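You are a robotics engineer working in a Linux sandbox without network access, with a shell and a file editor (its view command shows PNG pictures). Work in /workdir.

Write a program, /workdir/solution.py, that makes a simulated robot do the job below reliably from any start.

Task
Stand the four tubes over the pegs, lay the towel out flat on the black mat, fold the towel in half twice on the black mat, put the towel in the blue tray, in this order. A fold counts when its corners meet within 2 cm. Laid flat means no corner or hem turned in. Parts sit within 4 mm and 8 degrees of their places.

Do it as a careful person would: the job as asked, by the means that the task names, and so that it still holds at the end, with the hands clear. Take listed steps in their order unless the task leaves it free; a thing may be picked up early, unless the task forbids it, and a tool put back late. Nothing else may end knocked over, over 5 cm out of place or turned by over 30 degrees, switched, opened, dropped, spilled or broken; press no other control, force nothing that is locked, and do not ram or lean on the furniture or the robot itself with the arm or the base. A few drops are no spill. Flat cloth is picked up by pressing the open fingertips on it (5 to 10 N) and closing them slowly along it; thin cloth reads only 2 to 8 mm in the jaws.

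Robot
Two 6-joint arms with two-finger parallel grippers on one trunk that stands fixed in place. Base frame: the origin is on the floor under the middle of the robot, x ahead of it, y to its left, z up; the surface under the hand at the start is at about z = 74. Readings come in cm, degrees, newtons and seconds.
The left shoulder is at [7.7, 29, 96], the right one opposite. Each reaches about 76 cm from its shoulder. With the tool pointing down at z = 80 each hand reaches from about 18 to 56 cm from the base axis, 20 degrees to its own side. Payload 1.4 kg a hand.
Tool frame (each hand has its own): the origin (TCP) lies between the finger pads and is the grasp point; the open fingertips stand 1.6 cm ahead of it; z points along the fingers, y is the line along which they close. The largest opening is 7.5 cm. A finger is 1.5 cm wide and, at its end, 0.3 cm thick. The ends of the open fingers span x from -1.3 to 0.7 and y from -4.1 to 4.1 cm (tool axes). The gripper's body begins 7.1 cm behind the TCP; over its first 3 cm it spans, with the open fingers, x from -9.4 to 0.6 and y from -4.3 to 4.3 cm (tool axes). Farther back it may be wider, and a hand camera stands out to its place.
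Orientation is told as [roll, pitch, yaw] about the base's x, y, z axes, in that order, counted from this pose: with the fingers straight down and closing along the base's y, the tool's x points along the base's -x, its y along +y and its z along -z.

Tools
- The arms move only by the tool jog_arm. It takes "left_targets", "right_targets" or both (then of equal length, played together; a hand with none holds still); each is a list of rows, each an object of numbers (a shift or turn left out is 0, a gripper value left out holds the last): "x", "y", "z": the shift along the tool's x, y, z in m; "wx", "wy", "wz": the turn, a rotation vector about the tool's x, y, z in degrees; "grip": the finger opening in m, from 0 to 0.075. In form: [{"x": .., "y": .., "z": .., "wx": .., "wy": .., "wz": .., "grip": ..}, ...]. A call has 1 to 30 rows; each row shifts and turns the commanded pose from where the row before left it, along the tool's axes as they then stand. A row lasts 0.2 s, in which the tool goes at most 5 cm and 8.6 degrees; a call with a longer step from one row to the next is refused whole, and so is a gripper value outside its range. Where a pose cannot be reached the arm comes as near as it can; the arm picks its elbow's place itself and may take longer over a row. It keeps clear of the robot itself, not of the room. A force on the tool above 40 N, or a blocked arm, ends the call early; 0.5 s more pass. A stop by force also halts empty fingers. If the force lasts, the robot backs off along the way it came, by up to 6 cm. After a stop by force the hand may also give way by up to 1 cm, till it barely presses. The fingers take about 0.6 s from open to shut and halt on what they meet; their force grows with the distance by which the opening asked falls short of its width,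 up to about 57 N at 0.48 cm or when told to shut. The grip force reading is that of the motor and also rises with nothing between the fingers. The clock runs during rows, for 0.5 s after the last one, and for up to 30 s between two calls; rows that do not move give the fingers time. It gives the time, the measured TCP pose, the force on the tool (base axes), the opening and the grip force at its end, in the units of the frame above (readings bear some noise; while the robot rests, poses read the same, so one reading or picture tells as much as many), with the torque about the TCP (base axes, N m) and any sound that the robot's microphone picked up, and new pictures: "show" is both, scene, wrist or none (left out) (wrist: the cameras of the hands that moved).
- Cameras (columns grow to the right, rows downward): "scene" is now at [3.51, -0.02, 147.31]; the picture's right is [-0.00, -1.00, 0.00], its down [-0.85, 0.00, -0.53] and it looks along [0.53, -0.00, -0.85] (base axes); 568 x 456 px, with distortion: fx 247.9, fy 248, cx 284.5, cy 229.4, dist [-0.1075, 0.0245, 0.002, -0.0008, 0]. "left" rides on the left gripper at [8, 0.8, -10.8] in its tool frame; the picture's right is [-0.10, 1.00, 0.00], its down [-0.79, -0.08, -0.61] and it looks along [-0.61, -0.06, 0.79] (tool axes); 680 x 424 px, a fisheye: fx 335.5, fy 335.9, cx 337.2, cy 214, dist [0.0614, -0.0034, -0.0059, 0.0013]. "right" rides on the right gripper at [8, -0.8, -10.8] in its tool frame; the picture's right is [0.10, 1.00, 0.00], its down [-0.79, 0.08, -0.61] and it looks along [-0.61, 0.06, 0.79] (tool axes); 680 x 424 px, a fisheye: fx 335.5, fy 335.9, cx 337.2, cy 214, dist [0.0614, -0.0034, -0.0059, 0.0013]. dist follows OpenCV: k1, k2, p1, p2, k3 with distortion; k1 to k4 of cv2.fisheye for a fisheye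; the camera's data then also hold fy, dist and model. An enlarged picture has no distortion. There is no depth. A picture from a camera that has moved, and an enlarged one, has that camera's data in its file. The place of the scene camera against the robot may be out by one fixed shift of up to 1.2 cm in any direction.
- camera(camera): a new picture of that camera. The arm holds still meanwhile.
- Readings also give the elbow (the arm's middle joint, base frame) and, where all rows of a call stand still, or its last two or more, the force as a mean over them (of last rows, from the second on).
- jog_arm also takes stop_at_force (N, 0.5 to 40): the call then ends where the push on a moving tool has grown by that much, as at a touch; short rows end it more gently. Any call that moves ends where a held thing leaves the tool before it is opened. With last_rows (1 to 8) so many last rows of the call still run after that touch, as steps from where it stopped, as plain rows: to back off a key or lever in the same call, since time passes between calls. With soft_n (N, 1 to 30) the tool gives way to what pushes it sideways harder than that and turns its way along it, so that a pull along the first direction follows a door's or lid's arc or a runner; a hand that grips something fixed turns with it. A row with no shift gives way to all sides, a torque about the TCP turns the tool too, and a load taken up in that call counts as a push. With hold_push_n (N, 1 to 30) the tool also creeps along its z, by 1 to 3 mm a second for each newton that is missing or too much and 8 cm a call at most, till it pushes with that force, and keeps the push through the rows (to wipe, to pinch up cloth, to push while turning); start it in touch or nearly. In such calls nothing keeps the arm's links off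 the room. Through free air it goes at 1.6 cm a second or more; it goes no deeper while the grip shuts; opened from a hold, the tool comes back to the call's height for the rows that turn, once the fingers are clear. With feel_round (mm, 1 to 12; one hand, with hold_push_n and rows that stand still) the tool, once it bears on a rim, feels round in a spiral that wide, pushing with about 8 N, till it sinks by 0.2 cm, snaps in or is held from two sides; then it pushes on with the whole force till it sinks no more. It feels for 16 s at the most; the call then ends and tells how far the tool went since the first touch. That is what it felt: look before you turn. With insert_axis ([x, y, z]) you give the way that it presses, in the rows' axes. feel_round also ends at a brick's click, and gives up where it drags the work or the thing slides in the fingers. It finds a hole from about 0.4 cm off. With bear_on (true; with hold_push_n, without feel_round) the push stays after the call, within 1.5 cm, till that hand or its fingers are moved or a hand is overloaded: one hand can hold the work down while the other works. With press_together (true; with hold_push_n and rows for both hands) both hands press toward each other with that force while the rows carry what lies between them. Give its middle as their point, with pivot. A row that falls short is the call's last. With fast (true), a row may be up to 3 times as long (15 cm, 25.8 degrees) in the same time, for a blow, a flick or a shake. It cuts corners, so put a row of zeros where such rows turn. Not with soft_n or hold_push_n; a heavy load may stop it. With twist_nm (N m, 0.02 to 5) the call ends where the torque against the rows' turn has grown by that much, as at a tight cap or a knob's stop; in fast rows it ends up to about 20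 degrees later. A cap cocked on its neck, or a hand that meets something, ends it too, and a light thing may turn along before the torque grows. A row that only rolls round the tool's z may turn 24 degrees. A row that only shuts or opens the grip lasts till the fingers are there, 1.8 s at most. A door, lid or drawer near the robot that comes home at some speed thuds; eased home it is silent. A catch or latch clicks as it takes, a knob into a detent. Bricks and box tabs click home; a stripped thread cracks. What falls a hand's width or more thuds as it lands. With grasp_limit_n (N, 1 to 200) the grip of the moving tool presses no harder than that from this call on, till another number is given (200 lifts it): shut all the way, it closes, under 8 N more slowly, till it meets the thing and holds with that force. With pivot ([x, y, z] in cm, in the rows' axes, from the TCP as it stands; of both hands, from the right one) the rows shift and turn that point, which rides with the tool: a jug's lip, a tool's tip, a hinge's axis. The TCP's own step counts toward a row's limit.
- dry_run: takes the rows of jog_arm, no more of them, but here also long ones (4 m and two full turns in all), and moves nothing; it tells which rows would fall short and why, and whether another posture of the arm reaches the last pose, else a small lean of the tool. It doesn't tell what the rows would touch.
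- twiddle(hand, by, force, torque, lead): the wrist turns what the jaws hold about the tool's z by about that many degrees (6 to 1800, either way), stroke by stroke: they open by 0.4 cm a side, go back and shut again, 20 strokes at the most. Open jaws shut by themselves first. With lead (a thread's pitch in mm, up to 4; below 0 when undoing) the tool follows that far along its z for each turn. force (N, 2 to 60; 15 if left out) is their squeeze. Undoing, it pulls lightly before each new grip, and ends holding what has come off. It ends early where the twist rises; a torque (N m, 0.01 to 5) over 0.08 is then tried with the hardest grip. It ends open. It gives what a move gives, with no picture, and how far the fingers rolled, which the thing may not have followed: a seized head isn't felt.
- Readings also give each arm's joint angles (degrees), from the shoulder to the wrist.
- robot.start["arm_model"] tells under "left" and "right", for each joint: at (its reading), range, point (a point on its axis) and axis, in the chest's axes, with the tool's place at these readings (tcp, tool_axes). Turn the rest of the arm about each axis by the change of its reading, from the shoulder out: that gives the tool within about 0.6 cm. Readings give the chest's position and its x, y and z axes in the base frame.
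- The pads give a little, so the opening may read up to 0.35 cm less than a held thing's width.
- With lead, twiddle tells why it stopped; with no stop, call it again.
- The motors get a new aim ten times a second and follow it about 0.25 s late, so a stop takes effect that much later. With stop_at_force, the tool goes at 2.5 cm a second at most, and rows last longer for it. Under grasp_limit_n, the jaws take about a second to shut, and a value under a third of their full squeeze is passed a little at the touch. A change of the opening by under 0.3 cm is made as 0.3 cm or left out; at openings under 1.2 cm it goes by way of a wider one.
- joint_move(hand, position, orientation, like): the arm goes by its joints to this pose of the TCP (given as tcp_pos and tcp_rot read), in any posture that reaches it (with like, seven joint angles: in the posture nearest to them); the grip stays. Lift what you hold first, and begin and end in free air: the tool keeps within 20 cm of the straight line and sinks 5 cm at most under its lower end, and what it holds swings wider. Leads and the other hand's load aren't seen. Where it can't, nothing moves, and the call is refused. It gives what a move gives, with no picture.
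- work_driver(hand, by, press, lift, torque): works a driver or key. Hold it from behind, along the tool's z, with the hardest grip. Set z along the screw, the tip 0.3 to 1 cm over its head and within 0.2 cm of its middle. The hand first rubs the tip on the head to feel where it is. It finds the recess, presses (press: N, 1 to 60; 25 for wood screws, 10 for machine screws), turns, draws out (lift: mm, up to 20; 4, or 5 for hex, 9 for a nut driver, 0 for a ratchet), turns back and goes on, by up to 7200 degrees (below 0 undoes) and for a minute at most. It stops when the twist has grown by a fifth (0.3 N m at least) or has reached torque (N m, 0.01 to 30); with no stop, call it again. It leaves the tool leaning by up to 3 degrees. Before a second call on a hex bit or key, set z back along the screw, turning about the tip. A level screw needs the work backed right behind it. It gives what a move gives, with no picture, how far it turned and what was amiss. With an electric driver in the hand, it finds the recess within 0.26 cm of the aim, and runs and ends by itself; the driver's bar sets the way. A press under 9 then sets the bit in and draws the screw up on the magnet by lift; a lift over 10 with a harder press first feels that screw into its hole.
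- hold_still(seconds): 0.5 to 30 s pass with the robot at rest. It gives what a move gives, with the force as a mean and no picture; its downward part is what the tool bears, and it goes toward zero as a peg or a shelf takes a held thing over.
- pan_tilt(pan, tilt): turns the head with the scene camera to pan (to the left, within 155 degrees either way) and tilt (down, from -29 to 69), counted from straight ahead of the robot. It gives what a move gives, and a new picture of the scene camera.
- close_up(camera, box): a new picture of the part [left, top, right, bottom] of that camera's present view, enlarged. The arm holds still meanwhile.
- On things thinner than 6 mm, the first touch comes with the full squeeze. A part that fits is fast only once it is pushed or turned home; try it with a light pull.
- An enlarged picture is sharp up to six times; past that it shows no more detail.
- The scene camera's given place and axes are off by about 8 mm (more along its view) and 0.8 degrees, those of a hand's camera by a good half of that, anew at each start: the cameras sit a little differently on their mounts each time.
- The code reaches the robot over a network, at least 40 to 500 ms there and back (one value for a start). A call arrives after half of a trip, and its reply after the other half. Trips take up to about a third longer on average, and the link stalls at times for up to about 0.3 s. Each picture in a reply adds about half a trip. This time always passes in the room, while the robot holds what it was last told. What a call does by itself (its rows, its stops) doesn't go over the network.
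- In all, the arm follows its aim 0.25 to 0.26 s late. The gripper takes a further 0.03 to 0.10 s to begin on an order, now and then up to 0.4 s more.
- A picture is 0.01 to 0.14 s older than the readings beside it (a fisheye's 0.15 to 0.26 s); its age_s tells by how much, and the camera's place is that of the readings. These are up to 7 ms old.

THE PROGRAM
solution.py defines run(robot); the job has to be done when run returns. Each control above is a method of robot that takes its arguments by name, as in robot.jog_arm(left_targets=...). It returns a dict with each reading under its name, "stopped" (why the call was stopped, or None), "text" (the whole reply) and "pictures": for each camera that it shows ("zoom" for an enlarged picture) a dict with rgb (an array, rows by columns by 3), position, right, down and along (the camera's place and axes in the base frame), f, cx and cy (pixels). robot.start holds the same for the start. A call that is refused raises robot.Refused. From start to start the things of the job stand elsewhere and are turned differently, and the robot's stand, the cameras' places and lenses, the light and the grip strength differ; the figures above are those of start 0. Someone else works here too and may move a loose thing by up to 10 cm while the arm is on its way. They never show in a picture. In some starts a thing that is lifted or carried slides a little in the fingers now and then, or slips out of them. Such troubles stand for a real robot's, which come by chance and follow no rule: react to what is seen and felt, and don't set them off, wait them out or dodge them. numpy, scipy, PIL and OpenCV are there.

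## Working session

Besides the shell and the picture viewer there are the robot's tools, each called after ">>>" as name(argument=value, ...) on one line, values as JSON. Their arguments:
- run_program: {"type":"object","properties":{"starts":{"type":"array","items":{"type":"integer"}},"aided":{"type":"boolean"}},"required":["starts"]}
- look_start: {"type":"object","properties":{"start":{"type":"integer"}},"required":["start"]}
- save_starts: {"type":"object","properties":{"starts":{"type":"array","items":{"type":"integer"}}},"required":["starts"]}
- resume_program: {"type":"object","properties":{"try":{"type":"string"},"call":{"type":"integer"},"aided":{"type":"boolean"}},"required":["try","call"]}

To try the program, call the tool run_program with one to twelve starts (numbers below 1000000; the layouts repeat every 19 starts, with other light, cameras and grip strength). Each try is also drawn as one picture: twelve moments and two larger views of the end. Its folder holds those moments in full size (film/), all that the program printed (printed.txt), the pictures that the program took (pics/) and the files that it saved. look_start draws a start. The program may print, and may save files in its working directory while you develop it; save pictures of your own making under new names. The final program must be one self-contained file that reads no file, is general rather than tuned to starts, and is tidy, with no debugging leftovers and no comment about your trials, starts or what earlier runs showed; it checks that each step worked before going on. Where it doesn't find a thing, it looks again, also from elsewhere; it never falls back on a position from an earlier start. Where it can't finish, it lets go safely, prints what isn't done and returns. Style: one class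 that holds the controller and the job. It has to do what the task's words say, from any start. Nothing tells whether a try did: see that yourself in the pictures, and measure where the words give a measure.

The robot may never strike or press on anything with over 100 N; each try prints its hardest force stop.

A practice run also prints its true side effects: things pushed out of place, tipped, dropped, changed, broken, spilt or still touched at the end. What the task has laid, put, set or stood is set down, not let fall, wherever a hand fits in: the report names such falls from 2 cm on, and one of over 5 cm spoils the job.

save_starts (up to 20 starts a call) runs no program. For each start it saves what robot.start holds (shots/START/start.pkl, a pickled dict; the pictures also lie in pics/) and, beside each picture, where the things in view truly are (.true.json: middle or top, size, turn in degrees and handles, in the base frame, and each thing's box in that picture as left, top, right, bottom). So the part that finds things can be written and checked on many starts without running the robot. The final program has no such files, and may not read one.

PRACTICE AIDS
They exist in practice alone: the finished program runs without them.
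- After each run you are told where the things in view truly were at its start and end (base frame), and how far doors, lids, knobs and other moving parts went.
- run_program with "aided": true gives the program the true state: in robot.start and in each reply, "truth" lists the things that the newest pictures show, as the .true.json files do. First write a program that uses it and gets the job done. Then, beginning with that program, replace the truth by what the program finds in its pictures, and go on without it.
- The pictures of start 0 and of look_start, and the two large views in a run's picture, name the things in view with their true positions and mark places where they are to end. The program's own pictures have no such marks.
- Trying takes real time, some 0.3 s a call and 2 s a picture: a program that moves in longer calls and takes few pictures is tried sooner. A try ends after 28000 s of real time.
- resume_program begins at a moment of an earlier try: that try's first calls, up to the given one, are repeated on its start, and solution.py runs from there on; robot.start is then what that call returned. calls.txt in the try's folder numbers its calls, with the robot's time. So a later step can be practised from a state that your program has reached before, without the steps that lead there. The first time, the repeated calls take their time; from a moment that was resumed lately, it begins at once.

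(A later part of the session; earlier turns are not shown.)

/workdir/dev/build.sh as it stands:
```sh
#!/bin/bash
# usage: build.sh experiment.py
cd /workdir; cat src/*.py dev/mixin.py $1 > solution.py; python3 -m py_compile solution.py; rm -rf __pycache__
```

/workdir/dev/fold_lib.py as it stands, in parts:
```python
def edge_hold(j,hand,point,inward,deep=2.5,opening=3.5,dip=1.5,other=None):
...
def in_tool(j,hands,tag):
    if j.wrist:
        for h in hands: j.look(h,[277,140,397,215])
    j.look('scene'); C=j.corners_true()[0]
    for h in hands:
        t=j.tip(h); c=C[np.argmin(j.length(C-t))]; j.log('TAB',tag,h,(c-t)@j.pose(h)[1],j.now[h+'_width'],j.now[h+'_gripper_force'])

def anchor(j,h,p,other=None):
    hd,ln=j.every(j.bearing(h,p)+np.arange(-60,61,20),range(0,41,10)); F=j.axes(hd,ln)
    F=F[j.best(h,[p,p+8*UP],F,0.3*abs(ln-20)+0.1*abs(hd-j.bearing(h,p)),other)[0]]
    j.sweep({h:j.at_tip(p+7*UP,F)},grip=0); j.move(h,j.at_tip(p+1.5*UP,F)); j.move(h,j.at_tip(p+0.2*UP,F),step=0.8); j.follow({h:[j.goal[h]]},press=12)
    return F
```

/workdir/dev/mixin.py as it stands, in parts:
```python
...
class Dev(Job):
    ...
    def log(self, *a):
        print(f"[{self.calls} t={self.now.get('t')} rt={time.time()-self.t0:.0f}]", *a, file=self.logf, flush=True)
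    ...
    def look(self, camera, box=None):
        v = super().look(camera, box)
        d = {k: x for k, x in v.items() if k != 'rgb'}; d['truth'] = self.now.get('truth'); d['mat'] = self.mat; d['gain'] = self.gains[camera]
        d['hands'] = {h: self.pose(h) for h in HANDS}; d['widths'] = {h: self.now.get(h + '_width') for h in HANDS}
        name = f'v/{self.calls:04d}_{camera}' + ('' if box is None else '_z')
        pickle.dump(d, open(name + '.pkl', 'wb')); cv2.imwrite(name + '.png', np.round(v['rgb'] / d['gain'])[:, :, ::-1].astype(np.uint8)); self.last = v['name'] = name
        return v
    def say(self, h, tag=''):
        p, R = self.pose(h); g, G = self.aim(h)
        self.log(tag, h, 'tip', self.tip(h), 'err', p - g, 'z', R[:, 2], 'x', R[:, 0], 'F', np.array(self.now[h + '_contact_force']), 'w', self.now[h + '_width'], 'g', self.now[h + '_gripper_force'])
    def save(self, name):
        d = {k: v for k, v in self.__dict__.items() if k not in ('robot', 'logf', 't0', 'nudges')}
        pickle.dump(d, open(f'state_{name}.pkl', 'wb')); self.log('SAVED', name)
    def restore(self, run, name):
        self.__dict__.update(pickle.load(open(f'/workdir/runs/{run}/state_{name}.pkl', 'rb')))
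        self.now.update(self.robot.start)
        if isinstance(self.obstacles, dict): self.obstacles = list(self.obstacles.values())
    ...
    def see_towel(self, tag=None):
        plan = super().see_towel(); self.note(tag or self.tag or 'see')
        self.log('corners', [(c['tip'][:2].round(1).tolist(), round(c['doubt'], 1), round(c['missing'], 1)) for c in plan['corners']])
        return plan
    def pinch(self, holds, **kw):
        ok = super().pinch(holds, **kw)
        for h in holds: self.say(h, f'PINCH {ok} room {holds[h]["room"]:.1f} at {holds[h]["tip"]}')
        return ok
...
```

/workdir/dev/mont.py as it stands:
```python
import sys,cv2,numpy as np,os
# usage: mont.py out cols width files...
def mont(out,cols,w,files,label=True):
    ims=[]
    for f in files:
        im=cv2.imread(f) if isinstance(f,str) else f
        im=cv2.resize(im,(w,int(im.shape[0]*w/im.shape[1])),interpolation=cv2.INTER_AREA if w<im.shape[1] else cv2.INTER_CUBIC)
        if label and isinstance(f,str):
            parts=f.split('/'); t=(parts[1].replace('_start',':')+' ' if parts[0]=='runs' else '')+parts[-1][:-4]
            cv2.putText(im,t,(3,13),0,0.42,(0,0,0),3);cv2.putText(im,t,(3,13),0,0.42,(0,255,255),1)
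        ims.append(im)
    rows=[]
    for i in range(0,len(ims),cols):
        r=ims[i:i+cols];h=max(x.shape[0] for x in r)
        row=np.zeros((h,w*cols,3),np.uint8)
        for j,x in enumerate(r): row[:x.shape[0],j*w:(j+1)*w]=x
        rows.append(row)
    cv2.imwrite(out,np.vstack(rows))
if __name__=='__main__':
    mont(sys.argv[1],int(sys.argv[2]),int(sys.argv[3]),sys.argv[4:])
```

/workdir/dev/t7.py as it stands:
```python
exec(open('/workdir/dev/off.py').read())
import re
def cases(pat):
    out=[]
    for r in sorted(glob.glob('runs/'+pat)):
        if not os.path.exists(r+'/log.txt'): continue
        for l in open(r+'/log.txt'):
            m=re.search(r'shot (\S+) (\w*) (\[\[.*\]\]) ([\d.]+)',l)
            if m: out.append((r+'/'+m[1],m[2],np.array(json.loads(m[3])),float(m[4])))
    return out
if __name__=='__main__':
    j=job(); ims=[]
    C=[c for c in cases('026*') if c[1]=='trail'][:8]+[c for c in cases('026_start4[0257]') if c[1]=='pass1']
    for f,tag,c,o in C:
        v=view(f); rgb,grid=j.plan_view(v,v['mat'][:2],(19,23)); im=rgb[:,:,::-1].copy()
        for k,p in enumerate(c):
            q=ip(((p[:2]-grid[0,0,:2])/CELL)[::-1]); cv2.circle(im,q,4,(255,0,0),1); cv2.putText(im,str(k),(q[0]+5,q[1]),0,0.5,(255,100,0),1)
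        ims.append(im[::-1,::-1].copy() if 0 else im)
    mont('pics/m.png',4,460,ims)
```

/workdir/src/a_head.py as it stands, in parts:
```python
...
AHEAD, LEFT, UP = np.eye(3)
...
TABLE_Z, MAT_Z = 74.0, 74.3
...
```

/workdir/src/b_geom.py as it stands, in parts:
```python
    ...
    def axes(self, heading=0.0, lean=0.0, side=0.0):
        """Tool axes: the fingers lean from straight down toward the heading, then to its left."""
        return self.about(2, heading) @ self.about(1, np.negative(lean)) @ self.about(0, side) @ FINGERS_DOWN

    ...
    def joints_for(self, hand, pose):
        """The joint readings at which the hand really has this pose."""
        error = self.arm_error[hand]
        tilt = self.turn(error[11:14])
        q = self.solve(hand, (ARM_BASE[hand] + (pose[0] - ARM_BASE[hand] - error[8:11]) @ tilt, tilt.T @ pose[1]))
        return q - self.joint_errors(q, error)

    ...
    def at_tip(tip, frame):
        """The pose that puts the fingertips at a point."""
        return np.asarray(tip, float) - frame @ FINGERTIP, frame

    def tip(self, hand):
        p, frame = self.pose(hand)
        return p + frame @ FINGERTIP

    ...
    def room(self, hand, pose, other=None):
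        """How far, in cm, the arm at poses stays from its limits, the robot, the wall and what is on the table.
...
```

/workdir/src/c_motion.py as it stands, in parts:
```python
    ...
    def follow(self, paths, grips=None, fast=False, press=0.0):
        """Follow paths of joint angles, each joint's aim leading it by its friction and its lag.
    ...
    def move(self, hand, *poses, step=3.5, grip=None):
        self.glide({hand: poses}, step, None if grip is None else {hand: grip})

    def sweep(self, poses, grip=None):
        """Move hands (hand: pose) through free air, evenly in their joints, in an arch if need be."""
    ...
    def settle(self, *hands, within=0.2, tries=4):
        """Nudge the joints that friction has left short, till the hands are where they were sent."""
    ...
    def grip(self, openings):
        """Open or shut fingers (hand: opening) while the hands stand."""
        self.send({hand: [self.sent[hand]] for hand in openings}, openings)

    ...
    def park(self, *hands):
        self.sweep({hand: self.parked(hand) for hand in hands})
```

```bash
cd /workdir; tail -8 runs/054_start65/log.txt | cut -c1-260; python3 dev/plans.py '054*' fold2,held 2 520; grep -n "def true_scene" -A3 dev/mixin.py | head -3; cat dev/plans.py
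```

```text
[156 t=223.2 rt=59] end right tip [31.24 14.17 75.91] err [-0.01  0.14  0.11] z [ 0.05  0.06 -1.  ] x [-1.    0.06 -0.04] F [-3.1 -4.7  1.4] w 0.26 g 52.1
[156 t=223.2 rt=59] MARK shut [30.08  1.61]
[158 t=223.2 rt=61] shot v/0158_scene_z held [[27.4, 14.9, 76.9], [27.8, 15.7, 74.6], [27.2, 15.5, 74.6], [30.1, 13.7, 76.8]] 0.25 [2.47 0.63 4.06 2.96]
[158 t=223.2 rt=61] corners [([29.4, 13.4], np.float64(1.9), np.float64(-0.2))]
[158 t=223.2 rt=61] SAVED held
[163 t=232.8 rt=72] shot v/0163_scene_z fold2 [[27.8, 17.8, 76.0], [27.8, 15.7, 74.6], [27.2, 15.5, 74.6], [29.4, 15.5, 74.9]] 0.27 [2.52 0.63 2.22 3.01]
[163 t=232.8 rt=72] corners [([28.0, 18.7], np.float64(1.2), np.float64(0.4))]
[163 t=232.8 rt=72] SAVED fold2
64:    def true_scene(self):
65-        self.look('scene'); self.corners_true(); self.see_tubes()
66-    def see_tubes(self):
exec(open('/workdir/dev/t7.py').read().split("if __name__")[0])
# plans.py pattern tags cols width
j=job(); ims=[]; tags=sys.argv[2].split(',')
for r in sorted(glob.glob('runs/'+sys.argv[1])):
    C=cases(r[5:])
    for t in tags:
        k=-1
        if ':' in t: t,k=t.split(':'); k=int(k)
        c=[c for c in C if c[1]==t]
        if not c or k>=len(c): ims.append(np.zeros((44,50,3),np.uint8)); continue
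        f,tag,c,o=c[k]; v=view(f); j.mat=v['mat']; text=f'{r[5:8]}:{r[14:]} {tag} {o}'
        if tag.startswith(('hung','hang','raw')):
            im=bgr(v); im=cv2.copyMakeBorder(im,0,max(0,int(im.shape[1]*.88)-im.shape[0]),0,max(0,int(im.shape[0]/.88)-im.shape[1]),0); cv2.putText(im,text,(3,16),0,0.6,(0,255,255),1); ims.append(im)
        else:
            plan=j.towel_plan(v); ims.append(draw_plan(plan,j.corners(plan),c if c.size else None,text))
mont('pics/m.png',int(sys.argv[3]),int(sys.argv[4]),ims)
```

View /workdir/pics/m.png

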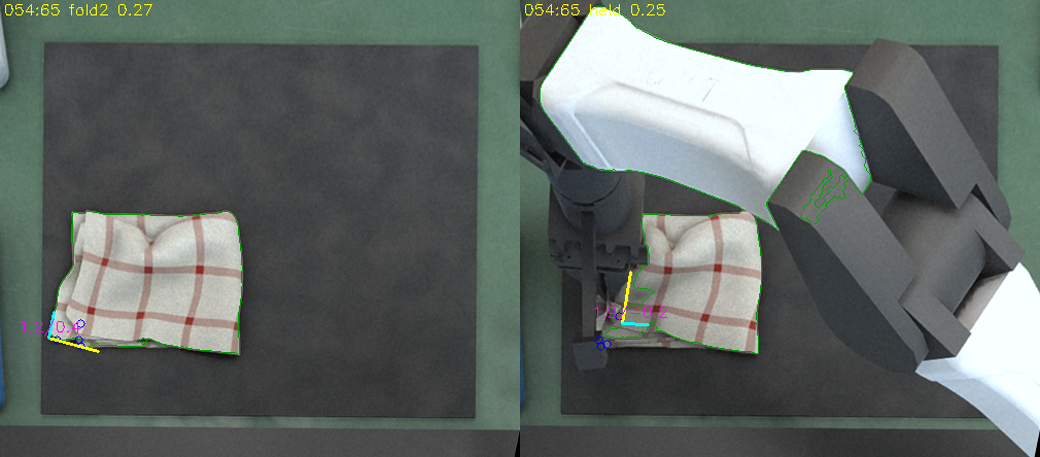

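```bash
cd /workdir; cat dev/fold_lib.py > dev/e26.py; cat >> dev/e26.py <<'E'
def main(j):
    j.restore('054_start65','fold2'); j.wrist=1; h='right'
    plan=j.see_towel('a'); P=plan['grid'][plan['cloth']]; x=(P[:,0].max()+P[:,0].min())/2
    Q=P[abs(P[:,0]-x)<2]; a=np.array([x,Q[:,1].min(),MAT_Z]); b=np.array([x,Q[:,1].max(),MAT_Z]); j.log(a,b)
    mode=j.run_no-56
    if mode<2:
        holds={h:edge_hold(j,h,a,LEFT,deep=3.2,opening=4.5,dip=7)}; holds[h]['tip']+=0.3*UP
        if mode: p=b-3.5*LEFT; F=anchor(j,'left',p,j.at_tip(holds[h]['tip'],holds[h]['frame']))
        j.pinch(holds); in_tool(j,holds,'lift')
        if mode: j.move('left',j.at_tip(p+8*UP,F)); j.park('left')
        t,F=j.tip(h),holds[h]['frame']
        j.move(h,j.at_tip(t+[0,-4,3],F),j.at_tip(t+[0,-10,3],F),step=1.5); j.see_towel('drag')
        j.move(h,j.at_tip(t+[0,-14,-1.2],F),step=1.5); j.grip({h:4.5}); j.move(h,j.at_tip(t+[0,-14,8],F),step=1.5); j.park(h)
    j.see_towel('end'); j.save('end')
E
dev/build.sh dev/e26.py
```

```text
(no output)
```

>>> resume_program(try="054_start65", call=163, aided=true)

```text
start 65: the program ran to its end; ended at 259 s after 21 calls; force stops 0; side effects: none; picture: runs/056_start65/film.png
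truly, at the start (base frame, cm): peg drainer middle [56.8, -33.1, 76.5], turned -3.0 degrees; rinsed tube middle [21.6, -37.2, 77.3], turned 68.0 degrees; rinsed tube middle [35.2, -32.7, 77.3], turned -135.0 degrees; rinsed tube middle [22.6, -29.1, 77.3], turned -106.0 degrees; rinsed tube middle [28.1, -28.7, 77.3], turned -147.0 degrees; towel middle [57.5, 33.2, 75.9], its own corners [[52.4, 38.0, 77.2], [53.5, 23.8, 74.5], [66.7, 25.6, 74.5], [63.7, 42.4, 74.8]], 30% lying open; black mat top [38.0, -1.5, 74.3], turned -90.0 degrees; tray top [28.6, 34.4, 74.4], turned -86.0 degrees; blue tray middle [28.6, 34.4, 75.1], turned -86.0 degrees
truly, at the end (base frame, cm): peg drainer middle [56.8, -33.1, 76.5], turned -3.0 degrees; rinsed tube middle [21.6, -37.2, 77.3], turned 68.0 degrees; rinsed tube middle [35.2, -32.7, 77.3], turned -135.0 degrees; rinsed tube middle [22.6, -29.1, 77.3], turned -106.0 degrees; rinsed tube middle [28.1, -28.7, 77.3], turned -147.0 degrees; towel middle [32.7, -6.1, 74.9], its own corners [[28.4, 2.8, 76.8], [28.0, 2.8, 74.7], [27.4, 2.8, 74.7], [29.3, 0.5, 75.0]], 27% lying open; black mat top [38.0, -1.5, 74.3], turned -90.0 degrees; tray top [28.6, 34.4, 74.4], turned -86.0 degrees; blue tray middle [28.6, 34.4, 75.1], turned -86.0 degrees
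```

>>> resume_program(try="054_start65", call=163, aided=true)

```text
start 65: the program ran to its end; ended at 270 s after 27 calls; force stops 0; side effects: none; picture: runs/057_start65/film.png
truly, at the start (base frame, cm): peg drainer middle [56.8, -33.1, 76.5], turned -3.0 degrees; rinsed tube middle [21.6, -37.2, 77.3], turned 68.0 degrees; rinsed tube middle [35.2, -32.7, 77.3], turned -135.0 degrees; rinsed tube middle [22.6, -29.1, 77.3], turned -106.0 degrees; rinsed tube middle [28.1, -28.7, 77.3], turned -147.0 degrees; towel middle [57.5, 33.2, 75.9], its own corners [[52.4, 38.0, 77.2], [53.5, 23.8, 74.5], [66.7, 25.6, 74.5], [63.7, 42.4, 74.8]], 30% lying open; black mat top [38.0, -1.5, 74.3], turned -90.0 degrees; tray top [28.6, 34.4, 74.4], turned -86.0 degrees; blue tray middle [28.6, 34.4, 75.1], turned -86.0 degrees
truly, at the end (base frame, cm): peg drainer middle [56.8, -33.1, 76.5], turned -3.0 degrees; rinsed tube middle [21.6, -37.2, 77.3], turned 68.0 degrees; rinsed tube middle [35.2, -32.7, 77.3], turned -135.0 degrees; rinsed tube middle [22.6, -29.1, 77.3], turned -106.0 degrees; rinsed tube middle [28.1, -28.7, 77.3], turned -147.0 degrees; towel middle [32.9, -5.4, 75.0], its own corners [[28.6, 4.2, 76.7], [28.1, 2.7, 74.8], [27.7, 3.4, 74.8], [29.6, 1.7, 75.1]], 27% lying open; black mat top [38.0, -1.5, 74.3], turned -90.0 degrees; tray top [28.6, 34.4, 74.4], turned -86.0 degrees; blue tray middle [28.6, 34.4, 75.1], turned -86.0 degrees
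```

```bash
cd /workdir; grep -hE "shot|PINCH|CRASH|ODD|hold" runs/05[67]*/log.txt | cut -c1-200;  python3 dev/mont.py pics/m.png 4 450 $(for r in runs/05[67]*; do ls $r/v/*_z.png | tail -4; done)
```

```text
[164 t=232.8 rt=1] shot v/0164_scene_z a [[27.8, 17.8, 76.0], [27.8, 15.7, 74.6], [27.2, 15.5, 74.6], [29.4, 15.5, 74.9]] 0.27 [2.52 0.63 2.22 3.01]
[164 t=232.8 rt=1] hold right 0 -90 0 3.8698809840559036
[175 t=248.6 rt=39] PINCH True room 3.9 at [33.35  0.77 74.6 ] right tip [32.64  0.13 76.35] err [-0.17 -0.05  0.02] z [-0.02  0.13 -0.99] x [-1.   -0.01  0.02] F [ 5.4  6.  -2.8] w 0.23 g 53.1
[179 t=251.5 rt=51] shot v/0179_scene_z drag [[29.0, 4.7, 76.9], [28.5, 4.8, 74.8], [28.0, 4.8, 74.8], [29.9, 2.5, 75.0]] 0.24 [2.16 0.5  2.99 3.04]
[184 t=259.1 rt=63] shot v/0184_scene_z end [[29.1, 2.5, 76.8], [28.7, 2.5, 74.7], [28.1, 2.5, 74.7], [29.9, 0.2, 75.0]] 0.27 [2.14 0.6  3.   3.06]
[164 t=232.8 rt=1] shot v/0164_scene_z a [[27.8, 17.8, 76.0], [27.8, 15.7, 74.6], [27.2, 15.5, 74.6], [29.4, 15.5, 74.9]] 0.27 [2.52 0.63 2.22 3.01]
[164 t=232.8 rt=1] hold right 0 -90 0 3.8698809840559036
[179 t=254.2 rt=56] PINCH True room 3.9 at [33.35  0.77 74.6 ] right tip [32.81  1.38 76.25] err [-0.03  0.57 -0.1 ] z [ 0.    0.15 -0.99] x [-1. -0. -0.] F [ 6.5  6.4 -2.8] w 0.23 g 53.2
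[185 t=261.1 rt=80] shot v/0185_scene_z drag [[28.9, 5.8, 76.8], [28.6, 4.5, 74.8], [28.1, 4.9, 74.7], [30.0, 3.5, 75.1]] 0.24 [2.4  0.65 2.39 3.06]
[190 t=269.7 rt=96] shot v/0190_scene_z end [[29.3, 3.9, 76.7], [28.8, 2.4, 74.8], [28.4, 3.1, 74.8], [30.2, 1.4, 75.1]] 0.27 [2.47 0.81 2.57 3.13]
```

View /workdir/pics/m.png

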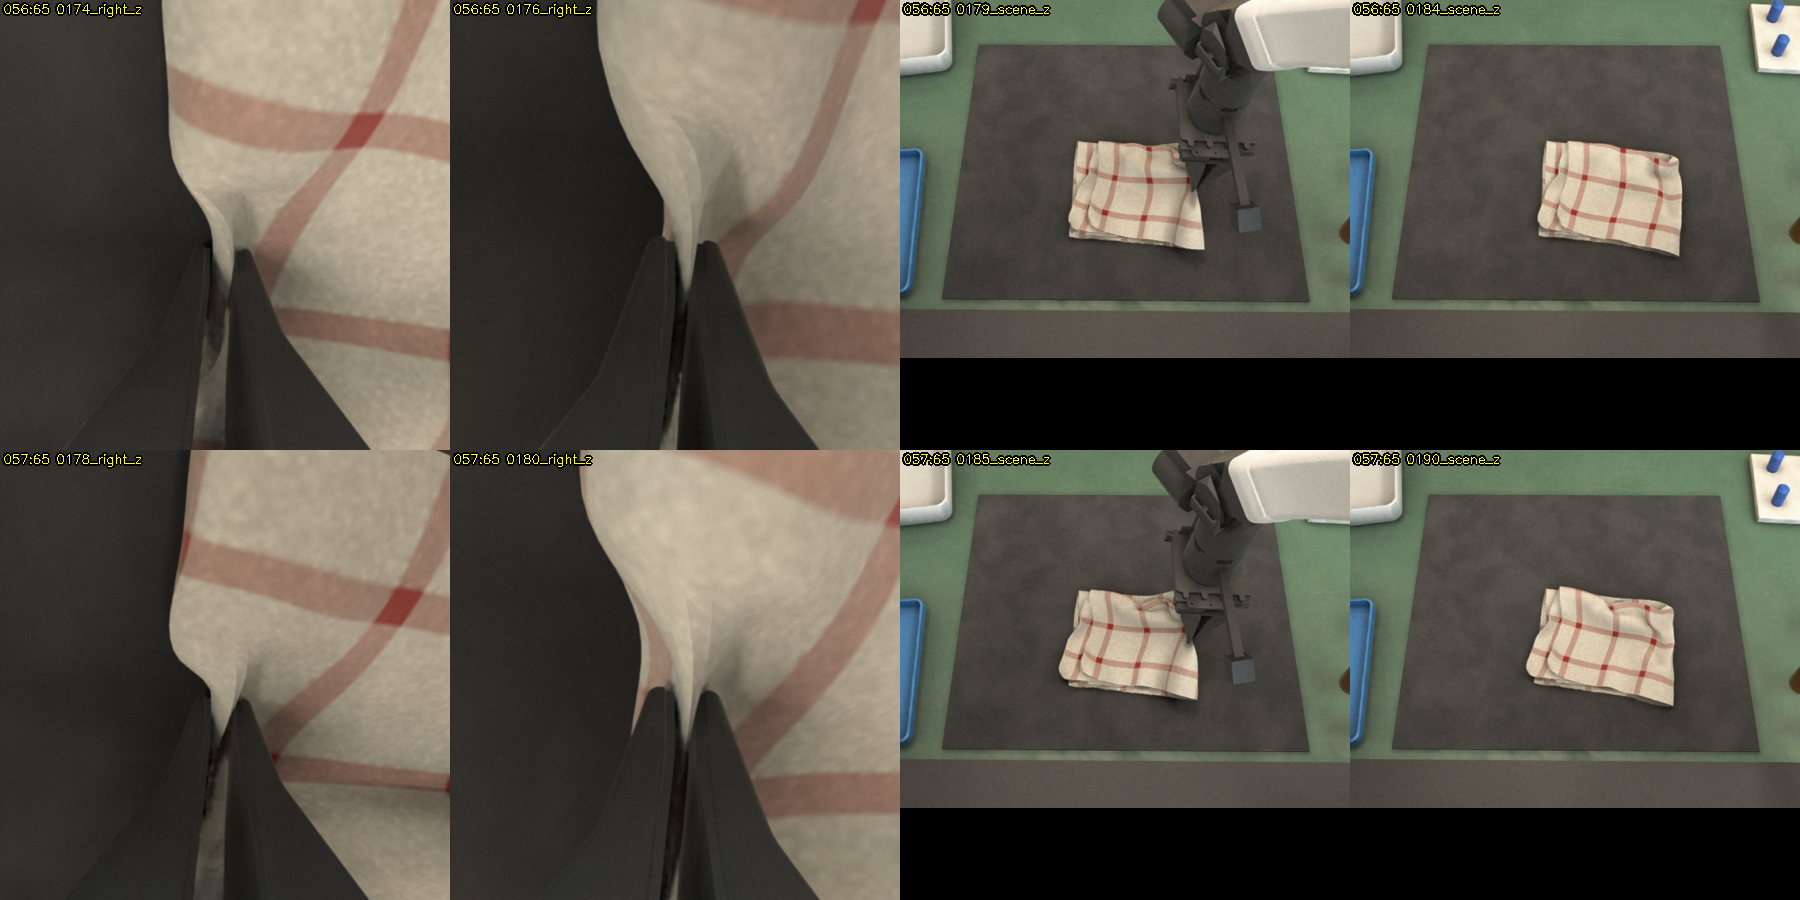

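```bash
cd /workdir; cat dev/fold_lib.py > dev/e26.py; cat >> dev/e26.py <<'E'
def main(j):
    j.restore('054_start65','fold2'); j.wrist=1; h='right'
    plan=j.see_towel('a'); P=plan['grid'][plan['cloth']]; x=(P[:,0].max()+P[:,0].min())/2
    Q=P[abs(P[:,0]-x)<2]; a=np.array([x,Q[:,1].min(),MAT_Z]); b=np.array([x,Q[:,1].max(),MAT_Z]); j.log(a,b)
    mode=j.run_no-58; tilt=[55,45,55][mode]; w=3.0; F=j.axes(0,0,tilt); low=F[:,1]*-np.sign(F[2,1]); at=lambda p:j.at_tip(p-(w/2+0.15)*low,F)
    j.log('room',j.room(h,at(a)),F[:,2],low)
    if mode!=1: p=b-5*LEFT; G=anchor(j,'left',p,at(a))
    j.sweep({h:at(a-2*LEFT+7*UP)},grip=w); j.move(h,at(a-2*LEFT+1.2*UP),step=2.5); j.settle(h); j.move(h,at(a-2*LEFT),step=0.7)
    j.follow({h:[j.joints_for(h,at(a+s*LEFT)) for s in np.arange(-2,3.1,0.5)]},press=5); j.say(h,'under'); j.look(h,[240,110,440,235])
    j.log('lowtip',j.tip(h)+(w/2+.15)*low-a)
    j.grip({h:0}); j.say(h,'shut'); j.look(h,[240,110,440,235])
    if mode!=1: j.move('left',j.at_tip(p+8*UP,G)); j.park('left')
    t=j.tip(h); t[2]=MAT_Z
    j.move(h,j.at_tip(t+[0,-3,4],j.axes(0,0,35)),j.at_tip(t+[0,-10,5],j.axes(0,0,10)),step=1.5); j.see_towel('drag'); F=j.axes(0,0,0)
    j.move(h,j.at_tip(t+[0,-14,1.2],F),step=1.5); j.grip({h:3}); j.move(h,j.at_tip(t+[0,-16,3],F),j.at_tip(t+[0,-15,8],F),step=1.5); j.park(h)
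    j.see_towel('end'); j.save('end')
E
dev/build.sh dev/e26.py
```

```text
(no output)
```

>>> resume_program(try="054_start65", call=163, aided=true)

```text
start 65: the program ran to its end; ended at 249 s after 11 calls; force stops 1, the hardest at 40 N; side effects: gc cloth is still touched; picture: runs/058_start65/film.png
truly, at the start (base frame, cm): peg drainer middle [56.8, -33.1, 76.5], turned -3.0 degrees; rinsed tube middle [21.6, -37.2, 77.3], turned 68.0 degrees; rinsed tube middle [35.2, -32.7, 77.3], turned -135.0 degrees; rinsed tube middle [22.6, -29.1, 77.3], turned -106.0 degrees; rinsed tube middle [28.1, -28.7, 77.3], turned -147.0 degrees; towel middle [57.5, 33.2, 75.9], its own corners [[52.4, 38.0, 77.2], [53.5, 23.8, 74.5], [66.7, 25.6, 74.5], [63.7, 42.4, 74.8]], 30% lying open; black mat top [38.0, -1.5, 74.3], turned -90.0 degrees; tray top [28.6, 34.4, 74.4], turned -86.0 degrees; blue tray middle [28.6, 34.4, 75.1], turned -86.0 degrees
truly, at the end (base frame, cm): peg drainer middle [56.8, -33.1, 76.5], turned -3.0 degrees; rinsed tube middle [21.6, -37.2, 77.3], turned 68.0 degrees; rinsed tube middle [35.2, -32.7, 77.3], turned -135.0 degrees; rinsed tube middle [22.6, -29.1, 77.3], turned -106.0 degrees; rinsed tube middle [28.1, -28.7, 77.3], turned -147.0 degrees; towel middle [32.5, 8.6, 75.1], its own corners [[27.1, 17.9, 76.4], [27.0, 16.0, 74.6], [26.4, 15.8, 74.7], [28.6, 15.9, 75.0]], 27% lying open; black mat top [38.0, -1.5, 74.3], turned -90.0 degrees; tray top [28.6, 34.4, 74.4], turned -86.0 degrees; blue tray middle [28.6, 34.4, 75.1], turned -86.0 degrees; low tub middle [57.9, 33.1, 76.0], turned -81.0 degrees
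CRASH Blocked('stopped in row 7 (right hand): the force on the tool passed its limit a
```

>>> resume_program(try="054_start65", call=163, aided=true)

```text
start 65: the program ran to its end; ended at 244 s after 7 calls; force stops 1, the hardest at 40 N; side effects: gc cloth is still touched; picture: runs/059_start65/film.png
truly, at the start (base frame, cm): peg drainer middle [56.8, -33.1, 76.5], turned -3.0 degrees; rinsed tube middle [21.6, -37.2, 77.3], turned 68.0 degrees; rinsed tube middle [35.2, -32.7, 77.3], turned -135.0 degrees; rinsed tube middle [22.6, -29.1, 77.3], turned -106.0 degrees; rinsed tube middle [28.1, -28.7, 77.3], turned -147.0 degrees; towel middle [57.5, 33.2, 75.9], its own corners [[52.4, 38.0, 77.2], [53.5, 23.8, 74.5], [66.7, 25.6, 74.5], [63.7, 42.4, 74.8]], 30% lying open; black mat top [38.0, -1.5, 74.3], turned -90.0 degrees; tray top [28.6, 34.4, 74.4], turned -86.0 degrees; blue tray middle [28.6, 34.4, 75.1], turned -86.0 degrees
truly, at the end (base frame, cm): peg drainer middle [56.8, -33.1, 76.5], turned -3.0 degrees; rinsed tube middle [21.6, -37.2, 77.3], turned 68.0 degrees; rinsed tube middle [35.2, -32.7, 77.3], turned -135.0 degrees; rinsed tube middle [22.6, -29.1, 77.3], turned -106.0 degrees; rinsed tube middle [28.1, -28.7, 77.3], turned -147.0 degrees; towel middle [32.5, 8.6, 75.1], its own corners [[27.0, 18.1, 76.0], [27.0, 16.0, 74.6], [26.4, 15.8, 74.6], [28.6, 15.8, 74.9]], 27% lying open; black mat top [38.0, -1.5, 74.3], turned -90.0 degrees; tray top [28.6, 34.4, 74.4], turned -86.0 degrees; blue tray middle [28.6, 34.4, 75.1], turned -86.0 degrees; low tub middle [57.9, 33.1, 76.0], turned -81.0 degrees
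CRASH Blocked('stopped in row 11 (right hand): the force on the tool passed its limit
```

```bash
cd /workdir; grep -hE "shot|under|shut|lowtip|CRASH|ODD|room" runs/05[89]*/log.txt | cut -c1-200;  python3 dev/mont.py pics/m.png 4 450 $(for r in runs/05[89]*; do ls $r/v/*_z.png | tail -4; done)
```

```text
[164 t=232.8 rt=1] shot v/0164_scene_z a [[27.8, 17.8, 76.0], [27.8, 15.7, 74.6], [27.2, 15.5, 74.6], [29.4, 15.5, 74.9]] 0.27 [2.52 0.63 2.22 3.01]
[164 t=232.8 rt=1] room 3.1099239644844 [ 0.    0.82 -0.57] [-0.   -0.57 -0.82]
[173 t=248.4 rt=37] ODD jog_arm {'stopped': 'stopped in row 7 (right hand): the force on the tool passed its limit at 40 N (the readings are from after the stop); the commanded pose is now the measure
[174 t=249.2 rt=38] CRASH Traceback (most recent call last):
    j.follow({h:[j.joints_for(h,at(a+s*LEFT)) for s in np.arange(-2,3.1,0.5)]},press=5); j.say(h,'under'); j.look(h,[240,110,440,235])
[164 t=232.8 rt=1] shot v/0164_scene_z a [[27.8, 17.8, 76.0], [27.8, 15.7, 74.6], [27.2, 15.5, 74.6], [29.4, 15.5, 74.9]] 0.27 [2.52 0.63 2.22 3.01]
[164 t=232.8 rt=1] room 3.2507724290251403 [ 0.    0.71 -0.71] [-0.   -0.71 -0.71]
[169 t=242.8 rt=13] ODD jog_arm {'stopped': 'stopped in row 11 (right hand): the force on the tool passed its limit at 40 N (the readings are from after the stop); the commanded pose is now the measur
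[170 t=243.6 rt=15] CRASH Traceback (most recent call last):
    j.follow({h:[j.joints_for(h,at(a+s*LEFT)) for s in np.arange(-2,3.1,0.5)]},press=5); j.say(h,'under'); j.look(h,[240,110,440,235])
```

View /workdir/pics/m.png

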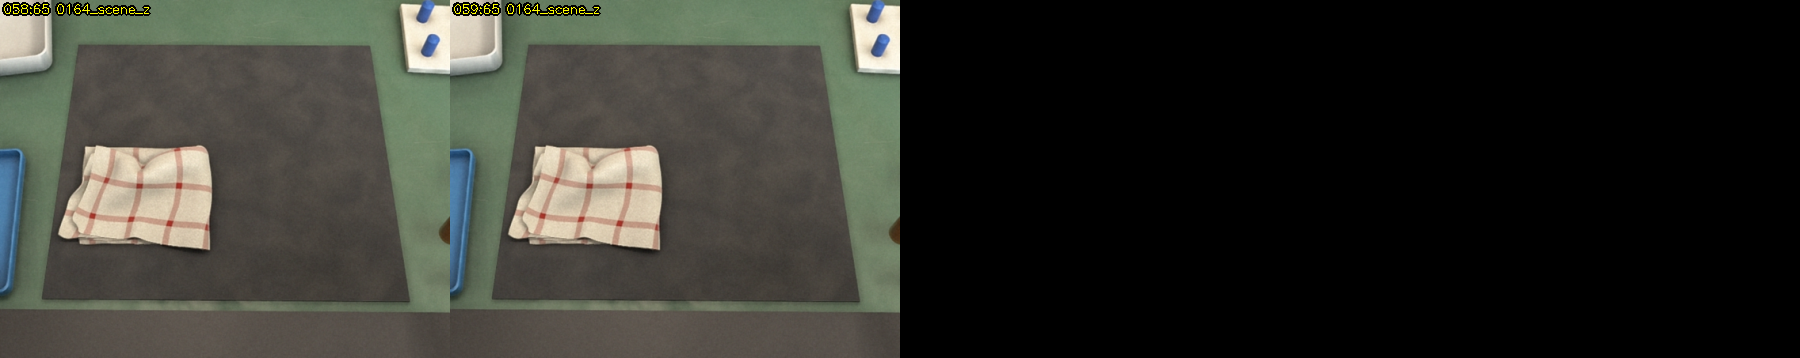

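```bash
cd /workdir; cat dev/fold_lib.py > dev/e26.py; cat >> dev/e26.py <<'E'
def main(j):
    j.restore('054_start65','fold2'); j.wrist=1; h='right'
    plan=j.see_towel('a'); P=plan['grid'][plan['cloth']]; x=(P[:,0].max()+P[:,0].min())/2
    Q=P[abs(P[:,0]-x)<2]; a=np.array([x,Q[:,1].min(),MAT_Z]); b=np.array([x,Q[:,1].max(),MAT_Z]); j.log(a,b)
    mode=j.run_no-60; p=b-5*LEFT
    if mode==0:
        tilt=66; w=3.5; F=j.axes(0,0,tilt); low=F[:,1]*-np.sign(F[2,1]); at=lambda p:j.at_tip(p-(w/2+0.15)*low,F)
        G=anchor(j,'left',p,at(a))
        j.sweep({h:at(a-2*LEFT+7*UP)},grip=w); j.move(h,at(a-2*LEFT+1.2*UP),step=2.5); j.settle(h); j.move(h,at(a-2*LEFT+0.1*UP),step=0.5)
        j.log('lowtip',j.tip(h)+(w/2+.15)*low-a); j.say(h,'under')
        j.follow({h:[j.joints_for(h,at(a+s*LEFT+0.1*UP)) for s in np.arange(-2,3.1,0.5)]},press=1); j.say(h,'under'); j.look(h,[240,110,440,235])
        j.log('lowtip',j.tip(h)+(w/2+.15)*low-a)
        j.grip({h:0}); j.say(h,'shut'); j.look(h,[240,110,440,235]); tilts=(35,10)
    else:
        holds={h:edge_hold(j,h,a,LEFT,deep=1.6,opening=3.0,dip=7)}; holds[h]['tip']+=0.3*UP
        G=anchor(j,'left',p,j.at_tip(holds[h]['tip'],holds[h]['frame'])); j.pinch(holds); in_tool(j,holds,'lift'); tilts=(0,0)
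    j.move('left',j.at_tip(p+8*UP,G)); j.park('left')
    t=j.tip(h); t[2]=MAT_Z
    j.move(h,j.at_tip(t+[0,-3,4],j.axes(0,0,tilts[0])),j.at_tip(t+[0,-10,5],j.axes(0,0,tilts[1])),step=1.5); j.see_towel('drag'); F=j.axes(0,0,0)
    j.move(h,j.at_tip(t+[0,-14,1.2],F),step=1.5); j.grip({h:3}); j.move(h,j.at_tip(t+[0,-16,3],F),j.at_tip(t+[0,-15,8],F),step=1.5); j.park(h)
    j.see_towel('end'); j.save('end')
E
dev/build.sh dev/e26.py
```

```text
(no output)
```

>>> resume_program(try="054_start65", call=163, aided=true)

```text
start 65: the program ran to its end; ended at 266 s after 22 calls; force stops 0; side effects: none; picture: runs/060_start65/film.png
truly, at the start (base frame, cm): peg drainer middle [56.8, -33.1, 76.5], turned -3.0 degrees; rinsed tube middle [21.6, -37.2, 77.3], turned 68.0 degrees; rinsed tube middle [35.2, -32.7, 77.3], turned -135.0 degrees; rinsed tube middle [22.6, -29.1, 77.3], turned -106.0 degrees; rinsed tube middle [28.1, -28.7, 77.3], turned -147.0 degrees; towel middle [57.5, 33.2, 75.9], its own corners [[52.4, 38.0, 77.2], [53.5, 23.8, 74.5], [66.7, 25.6, 74.5], [63.7, 42.4, 74.8]], 30% lying open; black mat top [38.0, -1.5, 74.3], turned -90.0 degrees; tray top [28.6, 34.4, 74.4], turned -86.0 degrees; blue tray middle [28.6, 34.4, 75.1], turned -86.0 degrees
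truly, at the end (base frame, cm): peg drainer middle [56.8, -33.1, 76.5], turned -3.0 degrees; rinsed tube middle [21.6, -37.2, 77.3], turned 68.0 degrees; rinsed tube middle [35.2, -32.7, 77.3], turned -135.0 degrees; rinsed tube middle [22.6, -29.1, 77.3], turned -106.0 degrees; rinsed tube middle [28.1, -28.7, 77.3], turned -147.0 degrees; towel middle [32.3, -4.1, 74.9], its own corners [[26.8, 4.6, 76.6], [26.9, 4.0, 74.7], [26.5, 4.2, 74.6], [27.9, 2.6, 75.2]], 27% lying open; black mat top [38.0, -1.5, 74.3], turned -90.0 degrees; tray top [28.6, 34.4, 74.4], turned -86.0 degrees; blue tray middle [28.6, 34.4, 75.1], turned -86.0 degrees
```

>>> resume_program(try="054_start65", call=163, aided=true)

```text
start 65: the program ran to its end; ended at 270 s after 27 calls; force stops 0; side effects: none; picture: runs/061_start65/film.png
truly, at the start (base frame, cm): peg drainer middle [56.8, -33.1, 76.5], turned -3.0 degrees; rinsed tube middle [21.6, -37.2, 77.3], turned 68.0 degrees; rinsed tube middle [35.2, -32.7, 77.3], turned -135.0 degrees; rinsed tube middle [22.6, -29.1, 77.3], turned -106.0 degrees; rinsed tube middle [28.1, -28.7, 77.3], turned -147.0 degrees; towel middle [57.5, 33.2, 75.9], its own corners [[52.4, 38.0, 77.2], [53.5, 23.8, 74.5], [66.7, 25.6, 74.5], [63.7, 42.4, 74.8]], 30% lying open; black mat top [38.0, -1.5, 74.3], turned -90.0 degrees; tray top [28.6, 34.4, 74.4], turned -86.0 degrees; blue tray middle [28.6, 34.4, 75.1], turned -86.0 degrees
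truly, at the end (base frame, cm): peg drainer middle [56.8, -33.1, 76.5], turned -3.0 degrees; rinsed tube middle [21.6, -37.2, 77.3], turned 68.0 degrees; rinsed tube middle [35.2, -32.7, 77.3], turned -135.0 degrees; rinsed tube middle [22.6, -29.1, 77.3], turned -106.0 degrees; rinsed tube middle [28.1, -28.7, 77.3], turned -147.0 degrees; towel middle [33.8, -5.7, 74.9], its own corners [[30.6, 4.5, 76.7], [29.6, 3.1, 74.7], [29.0, 3.1, 74.8], [30.7, 1.5, 75.2]], 27% lying open; black mat top [38.0, -1.5, 74.3], turned -90.0 degrees; tray top [28.6, 34.4, 74.4], turned -86.0 degrees; blue tray middle [28.6, 34.4, 75.1], turned -86.0 degrees
```

```bash
cd /workdir; grep -hE "shot.*(drag|end)|under|shut r|lowtip|CRASH|ODD|PINCH" runs/06[01]*/log.txt | cut -c1-180;  python3 dev/mont.py pics/m.png 4 450 $(for r in runs/06[01]*; do ls $r/v/*_z.png | tail -4; done)
```

```text
[172 t=246.9 rt=27] lowtip [ 0.07 -1.94  0.12]
[172 t=246.9 rt=27] under right tip [33.42 -1.34 76.15] err [0.07 0.06 0.01] z [-0.    0.91 -0.41] x [-1.   -0.   -0.01] F [-1.4 -0.9  3.5] w 3.46 g 0.1
[173 t=249.9 rt=36] under right tip [33.66  3.33 76.03] err [ 0.28 -0.26 -0.09] z [ 0.02  0.91 -0.42] x [-1.    0.02 -0.  ] F [-1.7 -7.1  8.2] w 3.45 g 0.0
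[174 t=249.9 rt=37] lowtip [ 0.31  2.73 -0.01]
[175 t=251.0 rt=41] shut right tip [33.44  3.43 75.74] err [ 0.06 -0.16 -0.37] z [ 0.01  0.91 -0.42] x [-1.    0.01  0.01] F [-2.3 -3.7  4.7] w 0.35 g 52.8
[180 t=258.7 rt=68] shot v/0180_scene_z drag [[27.4, 6.1, 76.5], [27.6, 5.5, 74.7], [27.1, 5.7, 74.6], [28.6, 4.2, 75.2]] 0.22 [1.91 0.55 2.2  2.6 ]
[185 t=266.2 rt=84] shot v/0185_scene_z end [[27.5, 4.3, 76.6], [27.6, 3.7, 74.7], [27.2, 3.9, 74.6], [28.6, 2.3, 75.2]] 0.27 [1.99 0.46 2.21 2.68]
[179 t=254.3 rt=63] PINCH True room 3.9 at [33.35 -0.08 74.6 ] right tip [33.3  -0.19 76.12] err [ 0.13  0.13 -0.11] z [ 0.01  0.13 -0.99] x [-1.   -0.01 -0.01] F [ 5.7  6.3 -3.3] 
[185 t=262.1 rt=91] shot v/0185_scene_z drag [[30.9, 6.8, 76.8], [30.0, 5.3, 74.8], [29.4, 5.4, 74.8], [31.1, 3.8, 75.2]] 0.25 [2.66 0.61 2.37 3.41]
[190 t=269.4 rt=105] shot v/0190_scene_z end [[31.3, 4.2, 76.7], [30.3, 2.8, 74.7], [29.7, 2.8, 74.8], [31.3, 1.2, 75.2]] 0.27 [2.64 0.61 2.37 3.36]
```

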